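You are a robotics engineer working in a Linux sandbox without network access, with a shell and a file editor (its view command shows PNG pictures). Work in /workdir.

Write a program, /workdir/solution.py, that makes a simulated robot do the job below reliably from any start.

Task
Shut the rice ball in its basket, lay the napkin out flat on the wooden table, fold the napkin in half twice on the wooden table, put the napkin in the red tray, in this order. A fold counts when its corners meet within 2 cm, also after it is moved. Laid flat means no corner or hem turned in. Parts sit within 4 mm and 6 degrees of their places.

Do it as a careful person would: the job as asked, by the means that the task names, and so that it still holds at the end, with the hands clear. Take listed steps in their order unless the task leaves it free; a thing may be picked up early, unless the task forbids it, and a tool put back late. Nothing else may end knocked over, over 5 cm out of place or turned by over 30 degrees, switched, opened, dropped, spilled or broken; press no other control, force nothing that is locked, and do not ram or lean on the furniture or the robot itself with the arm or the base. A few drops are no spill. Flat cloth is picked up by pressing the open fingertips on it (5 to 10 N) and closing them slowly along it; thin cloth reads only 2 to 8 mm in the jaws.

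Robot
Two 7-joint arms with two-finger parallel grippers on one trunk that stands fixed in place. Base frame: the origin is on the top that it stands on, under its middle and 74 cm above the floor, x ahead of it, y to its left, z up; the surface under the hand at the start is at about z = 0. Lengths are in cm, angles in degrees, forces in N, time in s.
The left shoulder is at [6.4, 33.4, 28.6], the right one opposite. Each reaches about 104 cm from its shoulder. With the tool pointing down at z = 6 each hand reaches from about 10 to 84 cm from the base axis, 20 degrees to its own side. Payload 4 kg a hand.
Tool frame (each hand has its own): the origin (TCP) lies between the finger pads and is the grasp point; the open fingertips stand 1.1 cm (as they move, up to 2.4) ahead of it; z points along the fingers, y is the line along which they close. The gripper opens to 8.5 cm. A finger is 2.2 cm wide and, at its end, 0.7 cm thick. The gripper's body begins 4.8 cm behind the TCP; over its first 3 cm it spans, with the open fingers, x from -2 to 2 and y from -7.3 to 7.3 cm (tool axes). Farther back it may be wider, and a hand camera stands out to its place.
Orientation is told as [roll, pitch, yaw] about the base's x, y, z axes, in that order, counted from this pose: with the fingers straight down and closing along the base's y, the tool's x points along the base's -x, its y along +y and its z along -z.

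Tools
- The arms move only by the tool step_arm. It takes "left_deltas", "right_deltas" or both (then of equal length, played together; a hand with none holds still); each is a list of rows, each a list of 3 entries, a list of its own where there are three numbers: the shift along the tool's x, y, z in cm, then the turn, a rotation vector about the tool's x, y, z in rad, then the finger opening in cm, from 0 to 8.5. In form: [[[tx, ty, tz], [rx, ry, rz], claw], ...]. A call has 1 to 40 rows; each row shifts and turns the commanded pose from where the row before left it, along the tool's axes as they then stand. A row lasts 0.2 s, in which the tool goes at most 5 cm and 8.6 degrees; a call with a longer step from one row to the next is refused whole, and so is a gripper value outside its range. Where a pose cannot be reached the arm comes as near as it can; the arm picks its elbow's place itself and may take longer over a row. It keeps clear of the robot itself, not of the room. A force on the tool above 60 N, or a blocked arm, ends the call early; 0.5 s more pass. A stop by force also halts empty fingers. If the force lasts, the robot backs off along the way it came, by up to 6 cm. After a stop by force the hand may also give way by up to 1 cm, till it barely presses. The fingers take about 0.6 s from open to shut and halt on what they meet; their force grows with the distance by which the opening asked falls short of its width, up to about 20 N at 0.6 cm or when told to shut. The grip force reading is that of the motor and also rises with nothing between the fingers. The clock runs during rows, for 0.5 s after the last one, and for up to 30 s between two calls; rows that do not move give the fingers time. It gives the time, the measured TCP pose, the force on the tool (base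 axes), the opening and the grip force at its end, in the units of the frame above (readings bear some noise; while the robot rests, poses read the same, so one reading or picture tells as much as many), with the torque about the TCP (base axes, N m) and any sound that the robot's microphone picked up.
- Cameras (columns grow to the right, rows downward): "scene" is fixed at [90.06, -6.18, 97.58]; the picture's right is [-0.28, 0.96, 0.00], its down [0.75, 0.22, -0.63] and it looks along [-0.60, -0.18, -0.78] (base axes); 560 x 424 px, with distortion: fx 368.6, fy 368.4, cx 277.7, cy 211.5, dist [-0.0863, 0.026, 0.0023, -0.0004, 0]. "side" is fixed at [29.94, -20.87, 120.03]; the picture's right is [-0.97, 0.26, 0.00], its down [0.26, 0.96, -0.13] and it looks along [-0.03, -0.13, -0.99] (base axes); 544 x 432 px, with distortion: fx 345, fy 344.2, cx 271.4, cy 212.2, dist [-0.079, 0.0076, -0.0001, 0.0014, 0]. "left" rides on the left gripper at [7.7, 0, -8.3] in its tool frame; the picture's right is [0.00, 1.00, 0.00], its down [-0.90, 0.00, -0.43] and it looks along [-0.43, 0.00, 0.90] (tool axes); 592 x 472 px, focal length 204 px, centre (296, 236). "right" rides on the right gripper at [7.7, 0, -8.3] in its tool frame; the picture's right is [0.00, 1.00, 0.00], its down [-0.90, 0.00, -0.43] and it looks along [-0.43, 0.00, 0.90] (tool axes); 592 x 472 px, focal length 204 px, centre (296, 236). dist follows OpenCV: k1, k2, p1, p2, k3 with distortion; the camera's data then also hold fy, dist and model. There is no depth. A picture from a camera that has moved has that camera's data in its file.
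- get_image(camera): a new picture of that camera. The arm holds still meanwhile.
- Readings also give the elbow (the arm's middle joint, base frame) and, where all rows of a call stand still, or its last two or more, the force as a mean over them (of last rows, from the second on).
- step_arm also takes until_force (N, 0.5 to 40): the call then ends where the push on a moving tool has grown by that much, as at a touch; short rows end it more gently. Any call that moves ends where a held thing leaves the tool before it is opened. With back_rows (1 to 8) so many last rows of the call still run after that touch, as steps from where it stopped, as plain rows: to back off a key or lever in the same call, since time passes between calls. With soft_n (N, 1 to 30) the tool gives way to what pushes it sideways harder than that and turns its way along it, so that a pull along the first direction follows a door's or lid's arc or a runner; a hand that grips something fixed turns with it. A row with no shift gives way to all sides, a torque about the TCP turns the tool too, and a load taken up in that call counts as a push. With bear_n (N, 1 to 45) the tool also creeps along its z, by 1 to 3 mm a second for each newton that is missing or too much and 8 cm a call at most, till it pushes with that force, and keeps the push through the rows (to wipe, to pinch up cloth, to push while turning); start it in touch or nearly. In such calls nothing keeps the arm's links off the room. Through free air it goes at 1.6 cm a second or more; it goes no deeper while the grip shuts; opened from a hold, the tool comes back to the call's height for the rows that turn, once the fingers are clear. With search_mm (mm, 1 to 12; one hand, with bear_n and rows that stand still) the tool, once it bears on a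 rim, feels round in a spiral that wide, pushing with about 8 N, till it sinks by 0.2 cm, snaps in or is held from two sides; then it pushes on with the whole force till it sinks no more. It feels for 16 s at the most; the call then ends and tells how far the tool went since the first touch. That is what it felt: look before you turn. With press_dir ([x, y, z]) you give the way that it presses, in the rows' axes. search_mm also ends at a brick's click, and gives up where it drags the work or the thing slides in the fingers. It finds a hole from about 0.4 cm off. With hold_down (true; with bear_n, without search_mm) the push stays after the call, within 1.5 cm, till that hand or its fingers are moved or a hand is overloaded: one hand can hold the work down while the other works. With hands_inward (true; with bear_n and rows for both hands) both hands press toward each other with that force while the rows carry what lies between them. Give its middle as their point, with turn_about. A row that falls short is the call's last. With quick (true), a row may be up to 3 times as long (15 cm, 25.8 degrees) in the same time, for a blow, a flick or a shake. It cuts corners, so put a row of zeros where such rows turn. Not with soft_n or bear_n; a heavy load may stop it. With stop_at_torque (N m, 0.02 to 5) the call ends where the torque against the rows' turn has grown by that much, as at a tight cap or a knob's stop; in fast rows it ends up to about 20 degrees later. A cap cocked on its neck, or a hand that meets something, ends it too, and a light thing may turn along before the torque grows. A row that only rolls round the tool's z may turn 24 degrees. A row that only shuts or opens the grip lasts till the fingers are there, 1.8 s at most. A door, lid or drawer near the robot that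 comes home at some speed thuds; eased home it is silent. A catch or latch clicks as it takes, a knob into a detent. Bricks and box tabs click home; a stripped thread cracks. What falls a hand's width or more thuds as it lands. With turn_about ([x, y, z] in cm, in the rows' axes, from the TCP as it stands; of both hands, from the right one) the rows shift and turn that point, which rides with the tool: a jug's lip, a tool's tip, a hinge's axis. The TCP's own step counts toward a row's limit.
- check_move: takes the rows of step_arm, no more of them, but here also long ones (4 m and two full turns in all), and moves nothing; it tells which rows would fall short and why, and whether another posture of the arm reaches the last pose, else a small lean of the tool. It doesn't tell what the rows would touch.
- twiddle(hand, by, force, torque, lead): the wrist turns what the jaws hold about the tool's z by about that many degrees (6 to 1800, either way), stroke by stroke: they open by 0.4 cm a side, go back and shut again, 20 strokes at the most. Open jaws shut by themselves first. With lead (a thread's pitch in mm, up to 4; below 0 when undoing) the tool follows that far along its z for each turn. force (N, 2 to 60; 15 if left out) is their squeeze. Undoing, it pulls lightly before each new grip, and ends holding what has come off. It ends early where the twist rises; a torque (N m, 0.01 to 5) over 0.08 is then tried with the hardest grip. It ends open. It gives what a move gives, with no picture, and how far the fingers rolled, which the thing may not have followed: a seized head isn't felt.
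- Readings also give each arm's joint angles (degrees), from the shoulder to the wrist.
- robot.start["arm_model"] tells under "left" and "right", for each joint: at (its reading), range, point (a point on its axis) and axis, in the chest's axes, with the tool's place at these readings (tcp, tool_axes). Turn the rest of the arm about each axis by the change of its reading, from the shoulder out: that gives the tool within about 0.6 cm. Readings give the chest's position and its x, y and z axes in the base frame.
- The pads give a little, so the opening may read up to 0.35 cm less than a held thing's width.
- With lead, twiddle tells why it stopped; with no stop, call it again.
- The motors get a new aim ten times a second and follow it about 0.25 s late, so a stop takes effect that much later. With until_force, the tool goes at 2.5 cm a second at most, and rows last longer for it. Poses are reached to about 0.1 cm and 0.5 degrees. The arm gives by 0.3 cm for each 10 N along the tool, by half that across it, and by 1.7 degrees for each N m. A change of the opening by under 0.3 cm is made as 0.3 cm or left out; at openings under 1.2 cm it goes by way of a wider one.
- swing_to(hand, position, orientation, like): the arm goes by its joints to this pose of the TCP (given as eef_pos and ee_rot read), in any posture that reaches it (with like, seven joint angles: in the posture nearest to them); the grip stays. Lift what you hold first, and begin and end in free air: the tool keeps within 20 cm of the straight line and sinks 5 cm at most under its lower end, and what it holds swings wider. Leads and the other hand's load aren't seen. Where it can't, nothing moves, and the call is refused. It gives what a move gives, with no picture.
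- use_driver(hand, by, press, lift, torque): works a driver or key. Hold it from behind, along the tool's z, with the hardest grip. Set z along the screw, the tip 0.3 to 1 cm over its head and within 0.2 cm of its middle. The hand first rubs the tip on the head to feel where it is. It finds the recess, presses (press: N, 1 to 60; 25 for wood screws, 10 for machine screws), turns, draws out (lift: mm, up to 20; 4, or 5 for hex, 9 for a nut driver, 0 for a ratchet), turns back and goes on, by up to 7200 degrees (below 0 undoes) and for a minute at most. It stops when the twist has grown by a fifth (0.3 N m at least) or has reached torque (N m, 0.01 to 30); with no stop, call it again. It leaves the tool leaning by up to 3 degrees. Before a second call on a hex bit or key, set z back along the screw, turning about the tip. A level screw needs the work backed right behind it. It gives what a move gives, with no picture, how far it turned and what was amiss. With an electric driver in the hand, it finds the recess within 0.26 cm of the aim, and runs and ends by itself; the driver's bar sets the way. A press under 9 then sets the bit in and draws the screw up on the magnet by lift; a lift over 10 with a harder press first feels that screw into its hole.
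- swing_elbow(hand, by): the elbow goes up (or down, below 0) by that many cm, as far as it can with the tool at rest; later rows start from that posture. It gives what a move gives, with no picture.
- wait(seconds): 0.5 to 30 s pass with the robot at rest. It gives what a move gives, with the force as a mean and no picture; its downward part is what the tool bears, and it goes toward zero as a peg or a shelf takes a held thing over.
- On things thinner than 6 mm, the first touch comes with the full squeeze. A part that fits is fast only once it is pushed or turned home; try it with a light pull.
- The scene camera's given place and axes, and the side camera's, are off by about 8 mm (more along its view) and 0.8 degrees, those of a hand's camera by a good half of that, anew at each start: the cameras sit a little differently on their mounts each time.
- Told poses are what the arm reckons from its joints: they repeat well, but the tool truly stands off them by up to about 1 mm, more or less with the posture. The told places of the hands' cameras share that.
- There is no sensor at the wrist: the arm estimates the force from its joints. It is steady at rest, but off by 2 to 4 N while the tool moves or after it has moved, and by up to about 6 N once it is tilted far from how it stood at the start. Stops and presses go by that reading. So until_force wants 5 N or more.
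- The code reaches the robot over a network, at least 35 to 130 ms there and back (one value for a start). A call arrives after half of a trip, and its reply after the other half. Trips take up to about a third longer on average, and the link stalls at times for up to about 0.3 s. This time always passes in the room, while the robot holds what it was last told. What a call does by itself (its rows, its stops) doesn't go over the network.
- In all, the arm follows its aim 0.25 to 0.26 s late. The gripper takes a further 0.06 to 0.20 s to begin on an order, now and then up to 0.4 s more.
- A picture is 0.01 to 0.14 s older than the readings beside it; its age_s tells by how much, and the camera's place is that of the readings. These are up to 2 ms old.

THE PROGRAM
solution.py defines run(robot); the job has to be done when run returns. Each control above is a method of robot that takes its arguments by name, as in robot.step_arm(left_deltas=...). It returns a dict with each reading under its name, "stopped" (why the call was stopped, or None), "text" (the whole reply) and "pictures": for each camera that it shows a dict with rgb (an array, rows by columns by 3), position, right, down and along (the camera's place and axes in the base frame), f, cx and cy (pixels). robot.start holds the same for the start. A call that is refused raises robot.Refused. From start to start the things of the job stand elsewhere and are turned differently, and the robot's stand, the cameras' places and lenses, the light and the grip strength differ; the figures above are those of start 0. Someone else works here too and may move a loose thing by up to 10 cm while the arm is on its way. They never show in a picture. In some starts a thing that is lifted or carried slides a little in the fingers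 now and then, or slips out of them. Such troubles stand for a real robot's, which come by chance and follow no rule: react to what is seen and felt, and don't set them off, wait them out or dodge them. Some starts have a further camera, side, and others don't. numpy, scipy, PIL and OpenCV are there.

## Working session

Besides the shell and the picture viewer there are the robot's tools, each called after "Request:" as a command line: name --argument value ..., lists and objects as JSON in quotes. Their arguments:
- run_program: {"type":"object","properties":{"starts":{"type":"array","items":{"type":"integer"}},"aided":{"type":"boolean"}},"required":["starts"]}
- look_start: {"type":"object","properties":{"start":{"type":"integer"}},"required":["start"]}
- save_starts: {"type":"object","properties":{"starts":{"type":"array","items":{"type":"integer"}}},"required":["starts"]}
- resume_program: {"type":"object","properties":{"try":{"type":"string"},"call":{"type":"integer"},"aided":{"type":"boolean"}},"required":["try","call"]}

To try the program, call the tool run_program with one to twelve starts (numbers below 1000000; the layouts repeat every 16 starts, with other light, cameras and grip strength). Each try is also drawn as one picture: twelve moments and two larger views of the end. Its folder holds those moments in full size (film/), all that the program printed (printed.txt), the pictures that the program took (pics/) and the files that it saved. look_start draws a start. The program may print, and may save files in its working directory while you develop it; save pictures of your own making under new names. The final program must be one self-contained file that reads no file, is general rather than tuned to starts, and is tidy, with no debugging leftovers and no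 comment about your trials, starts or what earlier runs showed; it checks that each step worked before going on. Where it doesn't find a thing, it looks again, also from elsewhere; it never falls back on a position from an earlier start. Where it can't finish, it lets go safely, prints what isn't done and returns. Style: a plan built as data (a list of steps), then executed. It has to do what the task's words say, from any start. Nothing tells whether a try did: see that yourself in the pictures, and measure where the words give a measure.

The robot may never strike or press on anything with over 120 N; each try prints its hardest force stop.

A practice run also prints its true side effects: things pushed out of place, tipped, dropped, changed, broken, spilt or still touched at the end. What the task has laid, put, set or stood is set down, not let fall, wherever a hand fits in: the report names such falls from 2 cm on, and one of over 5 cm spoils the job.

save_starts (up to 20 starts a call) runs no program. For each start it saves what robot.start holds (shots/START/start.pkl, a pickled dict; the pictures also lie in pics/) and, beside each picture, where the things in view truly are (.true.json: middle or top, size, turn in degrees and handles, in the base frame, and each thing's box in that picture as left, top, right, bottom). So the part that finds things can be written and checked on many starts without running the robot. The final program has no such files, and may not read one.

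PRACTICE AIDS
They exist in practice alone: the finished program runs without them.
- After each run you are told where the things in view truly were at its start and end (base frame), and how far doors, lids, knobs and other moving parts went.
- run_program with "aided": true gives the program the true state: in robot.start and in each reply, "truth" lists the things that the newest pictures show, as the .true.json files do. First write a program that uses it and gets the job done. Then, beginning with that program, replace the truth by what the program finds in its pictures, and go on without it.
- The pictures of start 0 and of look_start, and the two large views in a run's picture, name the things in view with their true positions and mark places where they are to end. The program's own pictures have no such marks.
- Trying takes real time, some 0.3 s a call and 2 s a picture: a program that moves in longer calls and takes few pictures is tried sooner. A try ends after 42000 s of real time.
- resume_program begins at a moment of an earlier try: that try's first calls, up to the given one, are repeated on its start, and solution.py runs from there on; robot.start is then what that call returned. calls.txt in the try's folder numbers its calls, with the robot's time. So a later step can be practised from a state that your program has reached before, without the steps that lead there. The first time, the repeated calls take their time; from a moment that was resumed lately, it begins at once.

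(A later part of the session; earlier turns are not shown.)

```bash
cd /workdir && cat src/80_folds.py src/90_plan.py
```

```text
# ---------------------------------------------------------------- folding the napkin and putting it away

FOLD_LINE = -10.5        # the y at which the folded napkin is to lie
OVERHANG = 2.6           # how far it stands out over the table's edge to be taken
EDGE_ROOM = 1.5          # how far beyond that edge the middle of the fingertips is then
HOLD = 2.3               # how far in they reach from the side of the once folded napkin, the strip
STACK_HOLD = 3.2         # and from the side of the twice folded napkin
SLANT = 60.0             # how far the fingers lean as they reach in
POINT_BACK = 12.0        # and how far they point back, which keeps the knuckles off the table's edge
WRIST_ROOM = 26.0        # the least distance between a wrist and its shoulder
OVERFOLD = 0.9           # the upper half is laid this much too far, since it draws back afterward

# The second fold: the share of the way gone, how far the fingertips are aside of their line, their height,
# the angle at which the cloth rises toward them, and the hands' kink and twist.
TURN_UP = ((0.02, -0.1, 2.8, 14.0, 0.0, 4.0), (0.16, -0.25, 7.3, 42.0, -10.0, 10.0), (0.33, -0.25, 10.0, 68.0, -22.0, 12.0),
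           (0.5, -0.2, 10.5, 92.0, -32.0, 12.0), (0.67, -0.15, 9.7, 112.0, -37.0, 12.0))
TURN_DOWN = ((0.85, -0.1, 6.5, 142.0, -58.0, 5.0), (0.97, 0.0, 2.8, 156.0, -70.0, 0.0), (1.0, 0.0, 1.4, 160.0, -74.0, 0.0))
END_ASIDE = {"left": 0.15, "right": -0.55}

# Into the tray: how far the fingertips are ahead of their first or last place and aside of it, then as above.
LIFT_OFF = ((-0.5, -0.2, 3.0, 15.0, 0.0), (-5.0, -0.2, 10.0, 45.0, 0.0), (-12.0, -0.2, 16.0, 65.0, -10.0),
            (-16.0, -0.2, 20.5, 75.0, -25.0))
LAY_DOWN = ((-18.5, -0.2, 20.0, 75.0, -57.0), (-17.0, -0.2, 16.5, 75.0, -53.0), (-13.5, -0.2, 13.8, 65.0, -42.0),
            (-7.5, -0.2, 9.0, 48.0, -24.0), (-1.8, -0.3, 4.2, 23.0, 3.0), (0.0, -0.4, 2.3, 15.0, 13.0))
DRAW_OUT = ((0.0, -0.4, 2.6, 15.0, 13.0), (1.2, 3.6, 2.6, 10.0, 13.0), (1.2, 4.8, 6.0, 10.0, 13.0),
            (4.0, 4.8, 12.0, 5.0, 13.0))


def measures(cloth, lengths, widths):
    """Whether the outline is a quadrangle with its sides along x and along y within these ranges."""
    if cloth is None:
        return False
    rear, front = cloth.ends()
    along, across = np.linalg.norm(front - rear, axis=1), [dist(*rear), dist(*front)]
    log('   SIDES', along, np.array(across), 'fill %.3f' % (cloth.area / np.mean(along) / np.mean(across))); mismatch('')  #DEV
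    return (lengths[0] < min(along) and max(along) < lengths[1] and widths[0] < min(across) and max(across) < widths[1]
            and 0.93 < cloth.area / np.mean(along) / np.mean(across) < 1.13)


def pinch_middle_line(job, hung):
    """Pinches up both ends of the line that is to be the crease; tells whether both pinches sit on it."""
    rig, grips = job.rig, {}
    ends = Weave(job.cloth).middle_line(2.0)
    line = heading(ends[1] - ends[0])
    for hand, end in zip(HANDS, ends):
        later = [hung + (-SIDE[hand] * NAPKIN / 2, gone) for gone in (0.0, -NAPKIN * 0.7)]
        grips[hand] = rig.reachable(hand, end, 0.0, rig.pick_yaw(hand, end, line, -line, later))
    if not hover(rig, grips, FINE.opening):
        return False
    for hand in HANDS:
        at = rig.pose(hand)
        offset = crease_offset(rig.picture(hand), at, 0.0)
        log('   HOVER', hand, offset)  #DEV
        grips[hand] = at.shifted(offset).at_height(grips[hand].p[2])
    pinch(rig, grips, FINE)
    errors = [np.linalg.norm(crease_offset(rig.picture(h), rig.pose(h), 1.6)) for h in HANDS]
    log('   ERR', np.array(errors) * 10)  #DEV
    if max(errors) < 0.4 and all(EMPTY < rig.gap(h) < 0.6 for h in HANDS):
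        return True
    rig.fingers(HANDS, [3.0])
    rig.rise(HANDS, 4.0)
    aside = toward(line - 90.0)
    stroke(rig, {h: g.tips[:2] + 12.0 * aside for h, g in grips.items()}, 3.0 * aside)
    return False


def fold_once(job):
    """Lifts the napkin by its middle line, so that the halves hang together, and lays it down to the right."""
    rig, run = job.rig, 24.0
    hung = np.array([job.work_place[0], FOLD_LINE - NAPKIN / 4 + 1.0 + run])
    for _ in range(4):
        if pinch_middle_line(job, hung):
            break
        cloth = job.view_cloth(job.cloth.middle, 46.0, 26.0)
        if cloth is None or cloth.area < 0.9 * NAPKIN ** 2 or len(Weave(cloth).marks) < 70:
            return False
    else:
        return False
    job.folded = True
    pair, height = Pair(rig), (NAPKIN - FINE.opening) / 2 + 2.4
    pair.hang(pair.middle, height, pair.line, pair.width + 0.3)
    pair.sweep([pair.poses(pair.middle + (hung - pair.middle) * share, height, pair.line * (1 - share))
                for share in np.linspace(0.2, 1.0, 5)], 3.0)
    for hand in HANDS:
        rig.raise_elbow(hand)
    rig.wait(1.0)
    pair.lay(-1, run, 0.4, speed=2.2)
    rig.fingers(HANDS, [1.5])
    rig.sweep({h: [rig.pose(h).shifted((0.0, -ahead), up) for ahead, up in ((1.5, 1.5), (3.0, 5.0), (3.0, 12.0))]
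               for h in HANDS}, 2.5, gap=2.5)
    stack('strip')  #DEV
    if not measures(view_folded(job, np.array([hung[0], FOLD_LINE])), (33.5, 36.9), (16.0, 18.6)):
        return False
    rear, front = job.cloth.ends()
    job.lengths = np.linalg.norm(front - rear, axis=1)
    return corner_lies_out(job, front[0], (1, 1)) and corner_lies_out(job, rear[0], (-1, 1))


def corner_lies_out(job, tip, signs):
    """Whether a corner of the strip's top layer is not turned in, or can be brushed out."""
    def shows():
        return corner_shows(job, job.picture_over("right", tip - 8.0 * unit(signs), 22.0, 225.0), tip, signs)

    if shows():
        return True
    brush(job, tip, unit(signs))
    return shows() and bool(view_folded(job, job.cloth.middle))


def view_folded(job, centre):
    """Looks at the folded napkin, and measures the table's edge beside it."""
    cloth = job.view_cloth(centre, 32.0, 25.0, 0.2, yaw=270.0)
    if cloth:
        beside = np.r_[cloth.outline[:, 1].min() - np.arange(1.5, 6.0, 0.2), cloth.outline[:, 1].max() + np.arange(1.5, 6.0, 0.2)]
        job.table = job.table._replace(front=front_edge(cloth.view.picture, job.table, beside))
        log('   MARK edge', job.table.front - TRUTH.get('wooden table', {}).get('top', [0])[0] - 39.85)  #DEV
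    return cloth


def sides_of(job):
    """By hand, the rear end of each side of the folded napkin and its front end, even if that overhangs."""
    cloth, sides = job.cloth, {}
    for hand, length, rear, front in zip(HANDS, job.lengths, *cloth.ends()):
        along, aside = ((cloth.outline - rear) @ way for way in (unit(front - rear), left_of(unit(front - rear))))
        near_front = (abs(aside) < 2.0) & (abs(along - dist(rear, front) + 2.5) < 1.5)
        way = unit(np.median(cloth.outline[near_front], axis=0) - rear) if near_front.any() else unit(front - rear)
        sides[hand] = rear, rear + way * length
    return sides


def slide_to_edge(job):
    """Strokes the strip along its crease, till its front end stands out over the table's edge."""
    for _ in range(4):
        if not measures(job.cloth, (29.0, 36.9), (16.0, 18.8)):
            return False
        (_, hem_front), (rear, front) = sides_of(job).values()
        way, shift = unit(front - rear), job.table.front + OVERHANG - hem_front[0]
        log('   MARK shift', float(shift), hem_front, front)  #DEV
        if not -1.5 < front[0] - hem_front[0] < 3.0:
            return False
        if abs(shift) < 0.4:
            return True
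        inside, slack = 1.2 * left_of(way), 0.3 * np.sign(shift)
        stroke(job.rig, {"left": rear + 8.0 * way + inside, "right": front - 7.5 * way + inside}, np.array([shift + slack, 0.0]))
        view_folded(job, np.array([job.table.front + OVERHANG - NAPKIN / 2, job.cloth.middle[1]]))
    return False


def flank_pose(rig, hand, xy, height, way, rise=0.0, kink=0.0, twist=0.0):
    """Fingertips at xy, slanting in from the hand's side of a strip that runs along way.

    The hand tilts with the cloth as that rises, and is kinked about the cloth's side. The cloth bends freely
    in these ways; twisted much in its own plane, it would buckle and its layers would part.
    """
    arm, side = rig.arms[hand], SIDE[hand]
    turned = heading(way) - side * POINT_BACK
    turn = pose(xy, height, turned, toward(turned - side * 90.0) * SLANT).turn
    for axis, angle in (([*way, 0.0], side * kink), ([0.0, 0.0, 1.0], -side * twist), ([*left_of(way), 0.0], -rise)):
        turn = Rotation.from_rotvec(np.multiply(axis, angle), degrees=True) * turn
    wrist_forward = unit(np.cross(turn.apply([0.0, 0.0, 1.0]), [1.0, 0.0, 0.0]))
    for angle in range(30):
        at = Pose.of(np.r_[xy, height], Rotation.from_rotvec(wrist_forward * angle, degrees=True) * turn)
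        at = at._replace(p=at.p - at.axes[:, 2] * SHUT_TIP)
        if dist(arm.elbow(at)[0], arm.shoulder) > WRIST_ROOM:
            break
    return at


class Flanks:
    """Both hands at the sides of the napkin's overhanging end, which they take by its faces."""

    def __init__(self, job, hold):
        self.rig, self.sides, self.attitude = job.rig, sides_of(job), ()
        self.way = unit(sum(front - rear for rear, front in self.sides.values()))
        self.out = {h: SIDE[h] * left_of(self.way) for h in HANDS}
        self.spots = {h: front - self.way * (front[0] - job.table.front - EDGE_ROOM) - self.out[h] * hold
                      for h, (_, front) in self.sides.items()}

    def follow(self, stations, speed=1.5, **options):
        """Moves through stations: the fingertips' places by hand, their height, and the angles of the flank pose."""
        self.attitude = stations[-1][2:]
        return self.rig.sweep({h: [flank_pose(self.rig, h, spots[h], height, self.way, *angles)
                                   for spots, height, *angles in stations] for h in HANDS}, speed, **options)

    def beside(self, spots, ahead, aside):
        return {h: spot + self.way * ahead + self.out[h] * aside for h, spot in spots.items()}

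    def take(self):
        """Closes the jaws on both corners; if that fails, it leaves the hands clear of the cloth."""
        rig = self.rig
        way_in = [(self.beside(self.spots, ahead, aside), -1.3) for ahead, aside in ((1.0, 4.5), (0.0, 2.8), (0.0, -1.0))]
        if not rig.travel_all({h: flank_pose(rig, h, way_in[0][0][h], 9.0, self.way) for h in HANDS}, gap=6.0):
            return False
        for hand in HANDS:
            rig.tuck_elbow(hand)
        stack('slid'); log('   MARK abs', own())  #DEV
        if self.follow(way_in, 2.0, until_force=10.0):
            rig.fingers(HANDS, np.linspace(5.3, 1.8, 6), {h: np.r_[self.way * 0.2 + self.out[h], 1.3] for h in HANDS})
            rig.fingers(HANDS, [1.2, 0.0, 0.0])
            log('   PINCH', [rig.gap(h) for h in HANDS]); log('   MARK abs', own()); rel(rig, 'held'); stack('held')  #DEV
            if holding(rig, HANDS):
                return True
        self.release()
        return False

    def release(self):
        """Opens the jaws a little and draws them out to the sides."""
        rig = self.rig
        stack('down'); rel(rig, 'down')  #DEV
        spots, height = {h: rig.pose(h).tips[:2] for h in HANDS}, max(rig.pose(h).tips[2] for h in HANDS) + 0.4
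        way_out = [(self.beside(spots, 0.0, aside), height + up, *self.attitude)
                   for aside, up in ((0.0, 0.0), (4.0, 0.0), (5.2, 3.0), (5.2, 10.0))]
        self.follow(way_out[:1], 0.3, gap=max(1.7, *rig.asked.values()))
        self.follow(way_out[1:], 1.2)
        stack('free'); log('   MARK abs', own())  #DEV


def fold_again(job):
    """Takes both overhanging corners of the strip by their faces and turns them over onto the rear corners.

    The lower half may be dragged along on the way, so each hand looks at it before it comes down.
    """
    flanks, before = Flanks(job, HOLD), job.cloth.view.picture
    if not flanks.take():
        view_folded(job, job.cloth.middle)
        return False
    way, rears = flanks.way, {h: rear for h, (rear, _) in flanks.sides.items()}
    goals = {h: rear + way * ((front - flanks.spots[h]) @ way - OVERFOLD) + flanks.out[h] * (END_ASIDE[h] - HOLD)
             for h, (rear, front) in flanks.sides.items()}

    def turn_over(path):
        flanks.follow([(flanks.beside({h: spot + (goals[h] - spot) * share for h, spot in flanks.spots.items()}, 0.0, aside), *rest)
                       for share, aside, *rest in path])

    turn_over(TURN_UP)
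    for hand, place in flanks.beside(rears, 7.5, -3.0).items():
        goals[hand] += way * drift(before, job.rig.picture(hand), place, way)
    log('   GOAL', *[np.r_[(goals[h] - rears[h]) @ way, (flanks.sides[h][1] - flanks.spots[h]) @ way + EDGE_ROOM] for h in HANDS])  #DEV
    turn_over(TURN_DOWN)
    flanks.release()
    job.places["napkin"], job.phase = np.mean(list(goals.values()), axis=0) + way * NAPKIN / 4, -job.phase
    return True


def is_square(cloth):
    """Whether the top layer shows about five by five blue checks in one lattice."""
    marks = Weave(cloth).marks if cloth else []
    log('   SQUARE', len(marks))  #DEV
    return len(marks) >= 18 and np.ptp(marks, axis=0).max() < 11 * CHECK


def lies_square(job):
    """Whether the napkin lies on the table as a square of a quarter of its size."""
    for shift in (0.0, 2.0):
        cloth = job.view_cloth(job.places["napkin"] + (shift, 0.0), 30.0, 22.0, 0.4)
        if measures(cloth, (15.5, 19.2), (15.5, 19.2)) and is_square(cloth):
            return True
    return False


def corners_meet(job, signs, within, floor=0.0):
    """Whether the layers lie on each other at the open corner, which points along the signs, and the top one lies down."""
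    weave, out = Weave(job.cloth), unit(signs)
    low, high = np.percentile(weave.on_cloth(job.cloth.outline), [12, 88], axis=0)
    corner = corner_near(job, np.where(np.array(signs) > 0, high, low))
    tip = weave.on_table(corner)
    pictures = [job.picture_over("right", tip + outside * out, 18.0, 225.0) for outside in (-4.5, 1.5)]
    misfit, rise = weave.misfit(corner, signs), highest_edge(pictures, tip - out, 2.0, floor)
    log('   MARK rise', signs, floor, tip, float(rise), corner_truth(tip)); corner_shows(job, pictures[0], tip, signs, floor)  #DEV
    log('   MEET %.2f %.2f' % (misfit, rise), '%.2f' % np.hypot(1.25 * misfit, rise)); stack('meet')  #DEV
    if V.get('blind'): return blind(job)  #DEV
    return np.hypot(1.25 * misfit, rise) < within and corner_shows(job, pictures[0], tip, signs, floor)


def check_folds(job, signs=(-1, 1)):
    return lies_square(job) and corners_meet(job, signs, 1.85)


def shove(job, side, facing, overhang):
    """Presses the wide open fingertips on the folded napkin, and draws one side to the table's edge, to face forward."""
    rig, turn = job.rig, -heading(facing)
    spot, goal = side - 6.5 * facing, np.array([job.table.front + overhang - 6.5, FOLD_LINE])
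    grip = tip_pose(spot, 0.4, rig.pick_yaw("right", spot, -turn, turn, [goal]))
    hover(rig, {"right": grip}, 8.2)
    draw_along(rig, {"right": [grip, tip_pose(goal, 0.4, grip.yaw + turn)]}, 8.2)
    job.places["napkin"] = goal - (NAPKIN / 4 - 6.5, 0.0)
    stack('shoved')  #DEV


def turn_square(job):
    """Turns the folded napkin's open side to the front, and sees that the corners still meet."""
    rear, front = job.cloth.ends()
    job.lengths = [(dist(*rear) + dist(*front)) / 2] * 2
    shove(job, (rear[0] + front[0]) / 2, left_of(unit(front[0] - rear[0])), -1.5)
    job.phase = -left_of(job.phase)
    return check_folds(job, (1, 1))


def square_to_edge(job):
    """Slides the folded napkin till its open side stands out over the table's edge."""
    for _ in range(5):
        if not measures(view_folded(job, job.places["napkin"]), (13.0, 19.0), (15.5, 19.0)):
            return False
        (_, left), (_, right) = sides_of(job).values()
        side, facing = (left + right) / 2, left_of(unit(right - left))
        log('   MARK side', side - (job.table.front + OVERHANG, FOLD_LINE), heading(facing))  #DEV
        if abs(side[0] - job.table.front - OVERHANG) < 0.4 and abs(side[1] - FOLD_LINE) < 2.0 and abs(heading(facing)) < 3.0:
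            return True
        shove(job, side, facing, OVERHANG)
    return False


def bring_tray(job):
    """Slides the tray behind the napkin, which lies at the table's edge."""
    return slide_tray(job, Tray(np.array([job.table.front - 29.0, -2.5]), 0.0), 1.2)


def take_square(job):
    """Takes the folded napkin by its open side, so that its corners are held together; gives the hands, or None."""
    for _ in range(3):
        if not square_to_edge(job):
            break
        flanks = Flanks(job, STACK_HOLD)
        if flanks.take():
            return flanks
    return None


def put_in_tray(job):
    """Lifts the folded napkin till it hangs, and lays it down in the tray from the rear to the front."""
    flanks = take_square(job)
    if flanks is None:
        return False
    shift = job.tray.middle + flanks.way * (NAPKIN / 4 - 1.0) - np.mean(list(flanks.spots.values()), axis=0)
    there = {h: spot + shift for h, spot in flanks.spots.items()}

    def stations(spots, path):
        return [(flanks.beside(spots, ahead, aside), *rest) for ahead, aside, *rest in path]

    flanks.follow(stations(flanks.spots, LIFT_OFF) + stations(there, LAY_DOWN[:1]), 2.0)
    job.rig.wait(1.0)
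    stack('hung'); log('   MARK held', [job.rig.gap(h) for h in HANDS])  #DEV
    flanks.follow(stations(there, LAY_DOWN[1:]))
    stack('down'); log('   MARK abs', own())  #DEV
    flanks.follow(stations(there, DRAW_OUT[:1]), 0.3, gap=1.5)
    flanks.follow(stations(there, DRAW_OUT[1:]), 1.0)
    stack('tray'); log('   MARK abs', own())  #DEV
    return lies_in_tray(job)


def lies_in_tray(job):
    """Whether the napkin lies within the tray's rim, folded as before."""
    for shift, yaw in ((0.0, None), (3.0, 180.0), (-3.0, 270.0)):
        cloth = job.view_cloth(job.tray.middle + (shift, 0.0), 30.0, 22.0, TRAY_FLOOR + 0.3, yaw=yaw, beside_tray=False)
        if is_square(cloth) and job.tray.covers(Weave(cloth).places, -1.0).all():
            return corners_meet(job, (1, 1), 2.0, TRAY_FLOOR)
    return False


def clear_tray(job):
    """Takes the napkin back to the table, if an attempt that failed has left it on the tray."""
    rig = job.rig
    if job.layings == 0:
        return True
    job.rest("right")
    cloth = job.view_cloth(job.tray.middle - (0.0, 8.0), 44.0, 28.0, 0.5, "left", beside_tray=False)
    job.cloth = None
    if cloth is None or not job.tray.covers(cloth.outline, 1.0).any():
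        return True
    off_rim = job.tray.covers(cloth.view.grid, -4.0) | ~job.tray.covers(cloth.view.grid, 4.0)
    spot = cloth.view.grid.reshape(-1, 2)[(cloth.depth * off_rim).argmax()]
    floor = TRAY_FLOOR if job.tray.covers(spot) else 0.0
    grip = {"left": rig.reachable("left", spot, floor + 0.4, rig.free_yaw("left", spot))}
    if hover(rig, grip, DEEP.opening, 6.0) and pinch(rig, grip, DEEP):
        path = ((spot, 34.0), (job.work_place + (0.0, 8.0), 34.0), (job.work_place - (0.0, 12.0), 2.0))
        rig.go("left", *[tip_pose(place, height, grip["left"].yaw) for place, height in path], speed=3.0)
        job.places["napkin"] = job.work_place
    let_go(rig, ["left"])
    return False


# ---------------------------------------------------------------- the plan

# A step's act tells whether it was seen to work. If not, the plan goes back to the step named
# as back, or tries the same one again, unless the step has failed as often as it may.
Step = namedtuple("Step", "name act tries back", defaults=[None])

CLEAR_TRAY = "see that the tray is empty"
LAY_OUT = "lay the napkin out flat"
TO_EDGE = "slide the napkin's end over the table's edge"
CHECK_FOLDS = "check both folds"
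PLAN = [
    Step("find the table's edges and the tray", look_about, 2),
    Step("put the rice ball in the basket", put_ball_in_basket, 6),
    Step("put the lid on the basket", shut_basket, 6),
    Step(CLEAR_TRAY, clear_tray, 6),
    Step("slide the tray aside", make_room, 2),
    Step(LAY_OUT, lay_out, 40),
    Step("see that the corners that will go under lie flat", choose_lower_half, 12, LAY_OUT),
    Step("fold the napkin in half", fold_once, 6, LAY_OUT),
    Step(TO_EDGE, slide_to_edge, 4, LAY_OUT),
    Step("fold the napkin in half again", fold_again, 5, TO_EDGE),
    Step(CHECK_FOLDS, check_folds, 7, CLEAR_TRAY),
    Step("turn the napkin's open side to the front", turn_square, 4, CLEAR_TRAY),
    Step("slide that side over the table's edge", square_to_edge, 4, CLEAR_TRAY),
    Step("bring the tray", bring_tray, 2),
    Step("put the napkin in the tray", put_in_tray, 5, CLEAR_TRAY),
    Step("slide the tray back", return_tray, 2),
]


def withdraw(job):
    """Sets down whatever is held, returns the tray and takes both hands clear."""
    rig = job.rig
    if rig.gap("right") > max(1.5, rig.asked["right"] + 0.05):
        set_down(rig, "right")
    drop_cloth(rig)
    return_tray(job)


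def run(robot):
    robot = Spy(robot); log('LAYOUT', layout() if 'rice basket' in TRUTH else None)  #DEV
    job, names = Job(robot), [step.name for step in PLAN]
    left, index = [step.tries for step in PLAN], 0
    try:
        while index < len(PLAN):
            step = PLAN[index]
            worked = step.act(job)
            log('STEP', step.act.__name__, worked, 't=%.0f' % job.rig.state['time_s'], 'call', robot.n); worked = verdict(job, step, worked)  #DEV
            left[index] -= not worked
            if not left[index]:
                raise Failed("no try is left")
            index = index + 1 if worked else names.index(step.back or step.name)
        print("Done.")
    except (Failed, robot.Refused) as trouble:
        print("Not done (%s): %s." % (trouble, "; ".join(names[index:])))
        log('FAILED', trouble)  #DEV
        try:
            withdraw(job)
        except (Failed, robot.Refused) as trouble:
            print("The tray is not back in its place (%s)." % trouble)
    job.rig.travel_all({hand: job.rest_pose(hand) for hand in HANDS})
    log('END', 't=%.0f' % job.rig.state['time_s'], 'real', _time.time() - robot.t0)  #DEV
```

```bash
cd /workdir && cat src/70_flatten.py
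```

```text
# ---------------------------------------------------------------- laying the napkin out

CORNER_DEPTH = 1.3       # how far inside its tip a corner is taken
HEM_STEP = 9.0           # how far from a corner the crumpled napkin is taken by its hem
KINKED = 1.2             # a corner that falls short by no more than this is bent, but not turned in
HAND_ROOM = 19.0         # the least distance between two hands that hold the cloth and turn

# Turn by turn, how high the front and the rear corner of the half that is to go under may stand.
CORNER_LIMITS = ((0.55, 1.1), (0.55, 1.1), (0.7, 1.1), (0.9, 1.1), (1.1, 1.15), (1.1, 1.15), (1.1, 1.15))

# For a napkin that hangs long, and short: how far the hand has gone and its height, and how far behind it the end then lies.
Trail = namedtuple("Trail", "path behind")
TRAILS = (Trail(((4.5, 35.0), (9.0, 31.0), (25.5, 26.0), (41.5, 14.0), (46.0, 13.0)), 26.0),
          Trail(((4.0, 21.0), (12.0, 15.0), (28.0, 4.0), (32.0, 3.0)), 21.0))


def find_napkin(job):
    """Looks at the napkin from straight above it; it is sought all over if need be."""
    for spot in [job.places["napkin"]] + job.lookouts() if "napkin" in job.places else job.lookouts():
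        for _ in range(3):
            spot = np.clip(spot, (12.0, job.table.right + 12.0), (job.table.front - 10.0, 5.0))
            cloth = job.view_cloth(spot, 46.0 if spot[1] > -45.0 else 38.0, 26.0)
            if cloth is None:
                break
            if dist(cloth.middle, spot) < 7.0:
                return cloth
            spot = cloth.middle
        if cloth:
            return cloth
    raise Failed("the napkin is not to be seen")


def take_corners(job, corners, way):
    """Squeezes each corner, given by its tip and the way into the cloth, between the fingertips.

    That draws in the hem, so each hand gives way toward the other as it closes. The hands
    are set so that they can go on to lay the cloth forward (way 1) or backward.
    """
    rig, aims = job.rig, {}
    for hand, (tip, inward) in corners.items():
        spot, yaw, side = tip + inward * CORNER_DEPTH, heading(inward), SIDE[hand]
        other = corners[OTHER[hand]][0] if len(corners) > 1 else rig.pose(OTHER[hand]).tips[:2]
        if not job.has_room(spot) or dist(spot, other) < HAND_ROOM:
            return False
        path = [job.work_place + (ahead, side * NAPKIN / 2) for ahead in (-22.0, 22.0)]
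        yaw = rig.pick_yaw(hand, spot, yaw, wrap(-side * (90.0 + 45.0 * way) - yaw), path)
        aims[hand] = rig.reachable(hand, spot, 0.0, yaw)
    for within in (1.5, 2.5):
        hover(rig, aims, CORNER.opening, 10.0)
        grips = dict(aims)
        for hand, (tip, _) in corners.items():
            cloth = job.cloth_below(hand)
            corner = cloth and cloth.corner_at(tip, within)
            log('   CORNER', hand, tip, corner and (corner.tip - tip) * 10)  #DEV
            if corner:
                grips[hand] = aims[hand].shifted(corner.tip - tip)
            elif cloth is None or np.linalg.norm(cloth.outline - tip, axis=1).min() > 2.0:
                return False
        left, right = ((grips.get(h) or rig.pose(h)).tips[:2] for h in HANDS)
        give = unit(right - left) * 0.75 * (CORNER_DEPTH + FINGER_WIDTH / 2)
        if pinch(rig, grips, CORNER, {"left": give, "right": -give}):
            return True
        let_go(rig, grips)
    return False


def lay_curtain(job, way):
    """Lets the napkin hang from the hem between the hands and lays it down, forward (way 1) or backward.

    Backward, it is drawn up over the table's front edge, which combs out corners that are turned under.
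    """
    pair = Pair(job.rig, left=-45.0 * way, right=45.0 * way)
    end = job.work_place + (way * (NAPKIN / 2 - 1.0), 0.0)
    run = NAPKIN + 4.5 if way > 0 else job.table.front + 5.0 - end[0]
    pair.hang(end - (way * run, 0.0), NAPKIN + 0.5, -90.0, min(pair.width, 28.0))
    pair.tighten(NAPKIN - 1.8)
    if way > 0:
        pair.lay(way, run)
    else:
        pair.follow(way, ((1.0, 28.0), (13.0, 25.0), (26.0, 16.0), (run - 1.5, 2.5), (run, 0.3)))


def corner_grip(cloth, point):
    """The tip and the way into the cloth at a corner of the outline, true or not."""
    corner = cloth.corner_at(point)
    if corner:
        return corner.tip, unit(corner.u + corner.v)
    near = cloth.mask & (np.linalg.norm(cloth.view.grid - point, axis=-1) < 5.0)
    return point, unit(cloth.view.grid[near].mean(0) - point)


def lift_by_hem(job):
    """Takes the napkin by a hem, a little way from its best corner; gives whether that hem is blue, or None."""
    rig, cloth = job.rig, job.cloth
    line, choices = cloth.outline, []
    for corner in cloth.corners:
        at = np.linalg.norm(line - corner.tip, axis=1).argmin()
        for sense, hem, blue in ((1, corner.u, corner.blue[0]), (-1, corner.v, corner.blue[1])):
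            middle, along = fit_line(line[(at + sense * (int(10 * HEM_STEP) + np.arange(-25, 25))) % len(line)])
            straight = (middle - corner.tip) @ hem - 2 * abs(cross(hem, middle - corner.tip)) + 5 * along @ hem
            inward = left_of(along) * sense
            spot = middle + inward * 1.8
            if job.has_room(spot):
                choices.append((60 * corner.match + straight, spot, inward, blue))
    if not choices:
        free = [spot for spot in cloth.view.grid[cloth.depth > 1.5][::20] if job.has_room(spot)]
        if not free:
            raise Failed("the napkin lies where no hand can take it")
        choices = [(0.0, min(free, key=lambda spot: dist(spot, job.work_place)), toward(90.0), 0)]
    _, spot, inward, blue = max(choices, key=lambda choice: choice[0])
    grip = rig.reachable("right", spot, 0.0, rig.pick_yaw("right", spot, heading(inward)))
    log('   Q', spot, 'blue', blue)  #DEV
    hover(rig, {"right": grip}, DEEP.opening, 6.0)
    return blue if pinch(rig, {"right": grip}, DEEP) else None


def trail_napkin(job, trail):
    """Lets the napkin hang from the right hand and trails it over the table; gives where its end should lie."""
    rig, held = job.rig, job.rig.pose("right")
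    job.rest("left")
    arm, start = rig.arms["right"], job.work_place + (-3.0, 15.0)
    arc = [arm.base + 28.0 * toward(bearing) for bearing in np.arange(arm.bearing(held.p), 10.0, 35.0)]
    places = arc or [held.p[:2]]
    yaws = np.linspace(held.yaw, 180.0, len(places) + 1)
    rig.go("right", held.shifted(z=17.0), *[pose(p, 50.0, yaw) for p, yaw in zip(places, yaws)],
           tip_pose(start, 43.0, 180.0), speed=4.5)
    rig.raise_elbow("right")
    nap('hang')  #DEV
    rig.go("right", *[tip_pose(start - (0.0, gone), height, 180.0) for gone, height in trail.path], speed=3.0)
    job.places["napkin"] = start - (0.0, trail.path[-1][0] - trail.behind / 2)
    return start - (0.0, trail.path[-1][0] - trail.behind)


def untangle(job):
    """Opens a crumpled napkin.

    Hung from a hem near one corner, its lowest point is the opposite corner. Stretched
    between the two and laid down, it shows a third corner, next to the second one.
    """
    rig = job.rig
    blue = lift_by_hem(job)
    if blue is None:
        return
    for trail in TRAILS:
        end = trail_napkin(job, trail)
        if not holding(rig, ["right"]):
            return
        cloth = job.cloth_in(job.picture_over("left", end, 30.0, 90.0), end, 22.0)
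        if cloth:
            break
    else:
        return
    held = rig.pose("right").tips[:2]
    far = max(cloth.outline, key=lambda point: dist(point, held))
    corner = next((c for c in cloth.corners if dist(c.tip, held) > dist(far, held) - 5.0), None)
    way = 1
    if corner and corner.blue[0] != corner.blue[1]:
        hem, other = (corner.u, corner.v) if corner.blue[0] != blue else (corner.v, corner.u)
        way = 1 if hem[0] < other[0] else -1
    log('   A', corner and corner.match, corner and corner.blue, 'way', way)  #DEV
    if not take_corners(job, {"left": corner_grip(cloth, corner.tip if corner else far)}, -way):
        return
    pair, run = Pair(rig, left=0.0), 31.0
    pair.hang(job.work_place + (-way * run / 2, 0.0), 30.0, -90.0, min(pair.width, 36.0))
    pair.tighten(42.0)
    pair.lay(way, run, 1.5)
    let_go(rig, ["right"])
    job.places["napkin"] = job.work_place
    cloth = job.cloth_in(job.picture_over("right", job.work_place - (0.0, 7.0), 38.0), job.work_place, 26.0)
    if cloth is None or not holding(rig, ["left"]):
        return
    held = rig.pose("left").tips[:2]
    free = [c for c in cloth.corners if 22.0 < dist(c.tip, held) < 37.0 and min((held - c.tip) * (way, 1)) > 10.0]
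    log('   D', [(round(c.match, 2), c.blue) for c in free])  #DEV
    if free and take_corners(job, {"right": corner_grip(cloth, free[0].tip)}, -way):
        lay_curtain(job, -way)


def best_hem(job):
    """The side of the outline whose ends look most like true corners, by the hand that is to take each end."""
    cloth, choices = job.cloth, []
    quad, weave = cloth.quad(), Weave(cloth)
    matches = [corner.match if corner else 0.2 for corner in map(cloth.corner_at, quad)]
    if weave.whole:
        matches = [min(max(match, 0.6), 1.2 - 0.6 * weave.shortfall(end)) for match, end in zip(matches, quad)]
    for i in range(4):
        for left, right, combed in ((i, i - 1, False), (i - 1, i, True)):
            length = dist(quad[left], quad[right])
            lengthwise = abs(unit(quad[left] - quad[right])[0])
            free = all(job.has_room(quad[k] + unit(cloth.middle - quad[k]) * CORNER_DEPTH) for k in (left, right))
            if 22.0 < length < NAPKIN + 2.5 and quad[left][1] > quad[right][1] - 12.0 and free:
                worth = 2 * min(matches[left], matches[right]) + matches[left] + matches[right]
                choices.append((worth + 0.15 * min(length, NAPKIN - 0.5) - 0.2 * lengthwise + 0.5 * combed, left, right))
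    log('   HEMS', np.array(matches) * 10, quad, choices and max(choices))  #DEV
    return dict(zip(HANDS, quad[list(max(choices)[1:])])) if choices else None


def lay_again(job, ends):
    """Takes the napkin by the ends of a hem and lays it down anew, so that the rest is brushed out."""
    way = 1 if cross(ends["right"] - ends["left"], job.cloth.middle - ends["left"]) < 0 else -1
    if take_corners(job, {hand: corner_grip(job.cloth, end) for hand, end in ends.items()}, way):
        job.places["napkin"] = job.work_place
        lay_curtain(job, way)


def smooth(job):
    """Draws the open napkin a little way by its front or rear hem, which pulls out ridges and ripples."""
    way = -1 if job.cloth.middle[0] > job.work_place[0] - 1.0 else 1
    left, right = job.cloth.ends()[way > 0]
    ahead = left_of(unit(right - left)) * way
    spots = {"left": left + unit(right - left) * 5.0, "right": right + unit(left - right) * 5.0}
    stroke(job.rig, {hand: spot - 2.8 * ahead for hand, spot in spots.items()}, 3.0 * ahead)
    return True


def brush(job, tip, out):
    """Brushes a corner that is turned in back to its place at tip, with one fingertip of a leaning hand, and presses it."""
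    rig, hand, opening = job.rig, "left" if tip[1] > job.work_place[1] else "right", 6.0
    job.rest(OTHER[hand])
    for lean in range(20, 37, 2):
        end = pose(tip - out, 0.0, rig.pick_yaw(hand, tip, heading(out) + 90.0), lean * out)
        ahead = end.axes[:, 1] * np.sign(end.axes[:2, 1] @ out)
        end = end._replace(p=end.p - end.axes[:, 2] * SHUT_TIP + ahead * (opening / 2 + FINGER_THICKNESS))
        if not rig.arms[hand].cramped(end):
            break
    grip = {hand: end.shifted(-5.5 * out, 0.3)}
    if job.has_room(tip - out) and hover(rig, grip, opening):
        rig.fingers(grip, [opening] * 5, bear_n=4.0 + touch_down(rig, grip, opening)[hand])
        end = end.at_height(rig.pose(hand).p[2] + 0.35)
        rig.go(hand, end.shifted(-5.5 * out), end, speed=1.0)
        rig.go(hand, end.shifted(z=-0.8))
        log('   MARK brushed', hand, tip, lean, own(), rig.force(hand))  #DEV
        rig.rise([hand], 6.0)
    job.rest("left")


def brush_corners(job):
    """Brushes out those corners of the open napkin that are turned in; tells whether there were any."""
    weave = Weave(job.cloth)
    ends = [end for end in job.cloth.quad() if weave.whole and KINKED < weave.shortfall(end) < 3.5]
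    for end in ends:
        tip = weave.on_table(weave.middle + np.sign(weave.on_cloth(end) - weave.middle) * NAPKIN / 2)
        brush(job, tip, unit(tip - job.cloth.middle))
    return bool(ends)


def tidy_up(job):
    """Lets go of the napkin and, if it lies open, smooths it; tells whether it then lies flat."""
    drop_cloth(job.rig)
    find_napkin(job)
    flat_note(job, 0.9)  #DEV
    for least, tidy, within in ((0.9, smooth, 0.9), (0.97, smooth, KINKED), (0.97, brush_corners, KINKED)):
        if job.cloth.area < least * NAPKIN ** 2 or dist(job.cloth.middle, job.work_place) > 7.0 or not tidy(job):
            break
        weave = Weave(find_napkin(job))
        flat_note(job, within)  #DEV
        if job.cloth.area > 0.96 * NAPKIN ** 2 and weave.spread_out(within):
            job.phase = weave.middle
            return True
    return False


def lay_out(job):
    """One more attempt at opening the napkin, by the way that fits how it lies."""
    if job.cloth is None:
        find_napkin(job)
    job.layings += 1
    half_open = job.cloth.area > (0.6 if job.layings % 3 else 0.8) * NAPKIN ** 2
    ends = best_hem(job) if half_open and dist(job.cloth.middle, job.work_place) < 14.0 else None
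    if ends:
        lay_again(job, ends)
    else:
        untangle(job)
    return tidy_up(job)


def corner_near(job, mark):
    """In cloth coordinates, the top layer's corner near a mark; the flat napkin showed how its corners lie to the checks."""
    return mark + wrap(job.phase - mark, 2 * CHECK)


def corner_shows(job, picture, tip, signs, floor=0.0):
    """Whether a close picture shows that a corner of the top layer is not turned in."""
    cloth = job.cloth_in(picture, tip, 12.0, floor + 0.4, beside_tray=not floor, least=12.0)
    weave = cloth and Weave(cloth)
    return bool(weave and len(weave.marks) >= 4 and weave.corner_whole(corner_near(job, weave.on_cloth(tip)), signs))


def corner_height(job, signs):
    """How high a corner of the flat napkin stands: seen from farther inside, a raised tip seems to reach farther out."""
    weave, out, sights = Weave(job.cloth), unit(signs), []
    tip = weave.on_table(weave.middle + np.multiply(signs, NAPKIN / 2))
    for inside, height in ((0.0, 29.0), (18.0, 18.0)):
        picture = job.picture_over("right", tip - inside * out, height, 270.0 - 45.0 * signs[0])
        cloth = job.cloth_in(picture, tip, 9.0, least=12.0)
        if cloth is None:
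            return np.inf
        sights.append(((cloth.outline @ out).max(), (tip - picture["position"][:2]) @ out / picture["position"][2]))
    reach, slope = np.subtract(*sights)
    log('   MARK height', signs, float(reach / slope), float(slope), corner_truth(tip))  #DEV
    return reach / slope


def turn_flat(job):
    """Turns the flat napkin clockwise by a quarter, with a hand near each of two opposite corners, dodging the tray."""
    rig, weave, ways = job.rig, Weave(job.cloth), {}
    rear, front = weave.on_table(weave.middle + np.array([[-11.0, 11.0], [11.0, -11.0]]))
    middle, line = (rear + front) / 2, heading(front - rear)
    for hand in HANDS:
        shares = np.linspace(0.0, 1.0, 10)
        lines = line + (-135.0 - line) * shares
        spots = [middle + (job.work_place - middle) * share - np.sin(np.pi * share) * np.array([2.0, 4.5])
                 - SIDE[hand] * toward(now) * (dist(rear, front) / 2 + 0.3 * share) for share, now in zip(shares, lines)]
        yaw = rig.pick_yaw(hand, spots[0], line, lines[-1] - line, spots[-1:])
        ways[hand] = [rig.reachable(hand, spot, 0.0, yaw + now - line) for spot, now in zip(spots, lines)]
    if hover(rig, {h: way[0] for h, way in ways.items()}, 8.0):
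        draw_along(rig, ways, 8.0)
    job.places["napkin"] = job.work_place


def choose_lower_half(job):
    """The right half is to go under the left one; while its corners stand up and might be tucked in, the napkin is turned."""
    for front, rear in CORNER_LIMITS:
        if corner_height(job, (1, -1)) < front and corner_height(job, (-1, -1)) < rear:
            return True
        turn_flat(job)
        if not tidy_up(job):
            break
    return False
```

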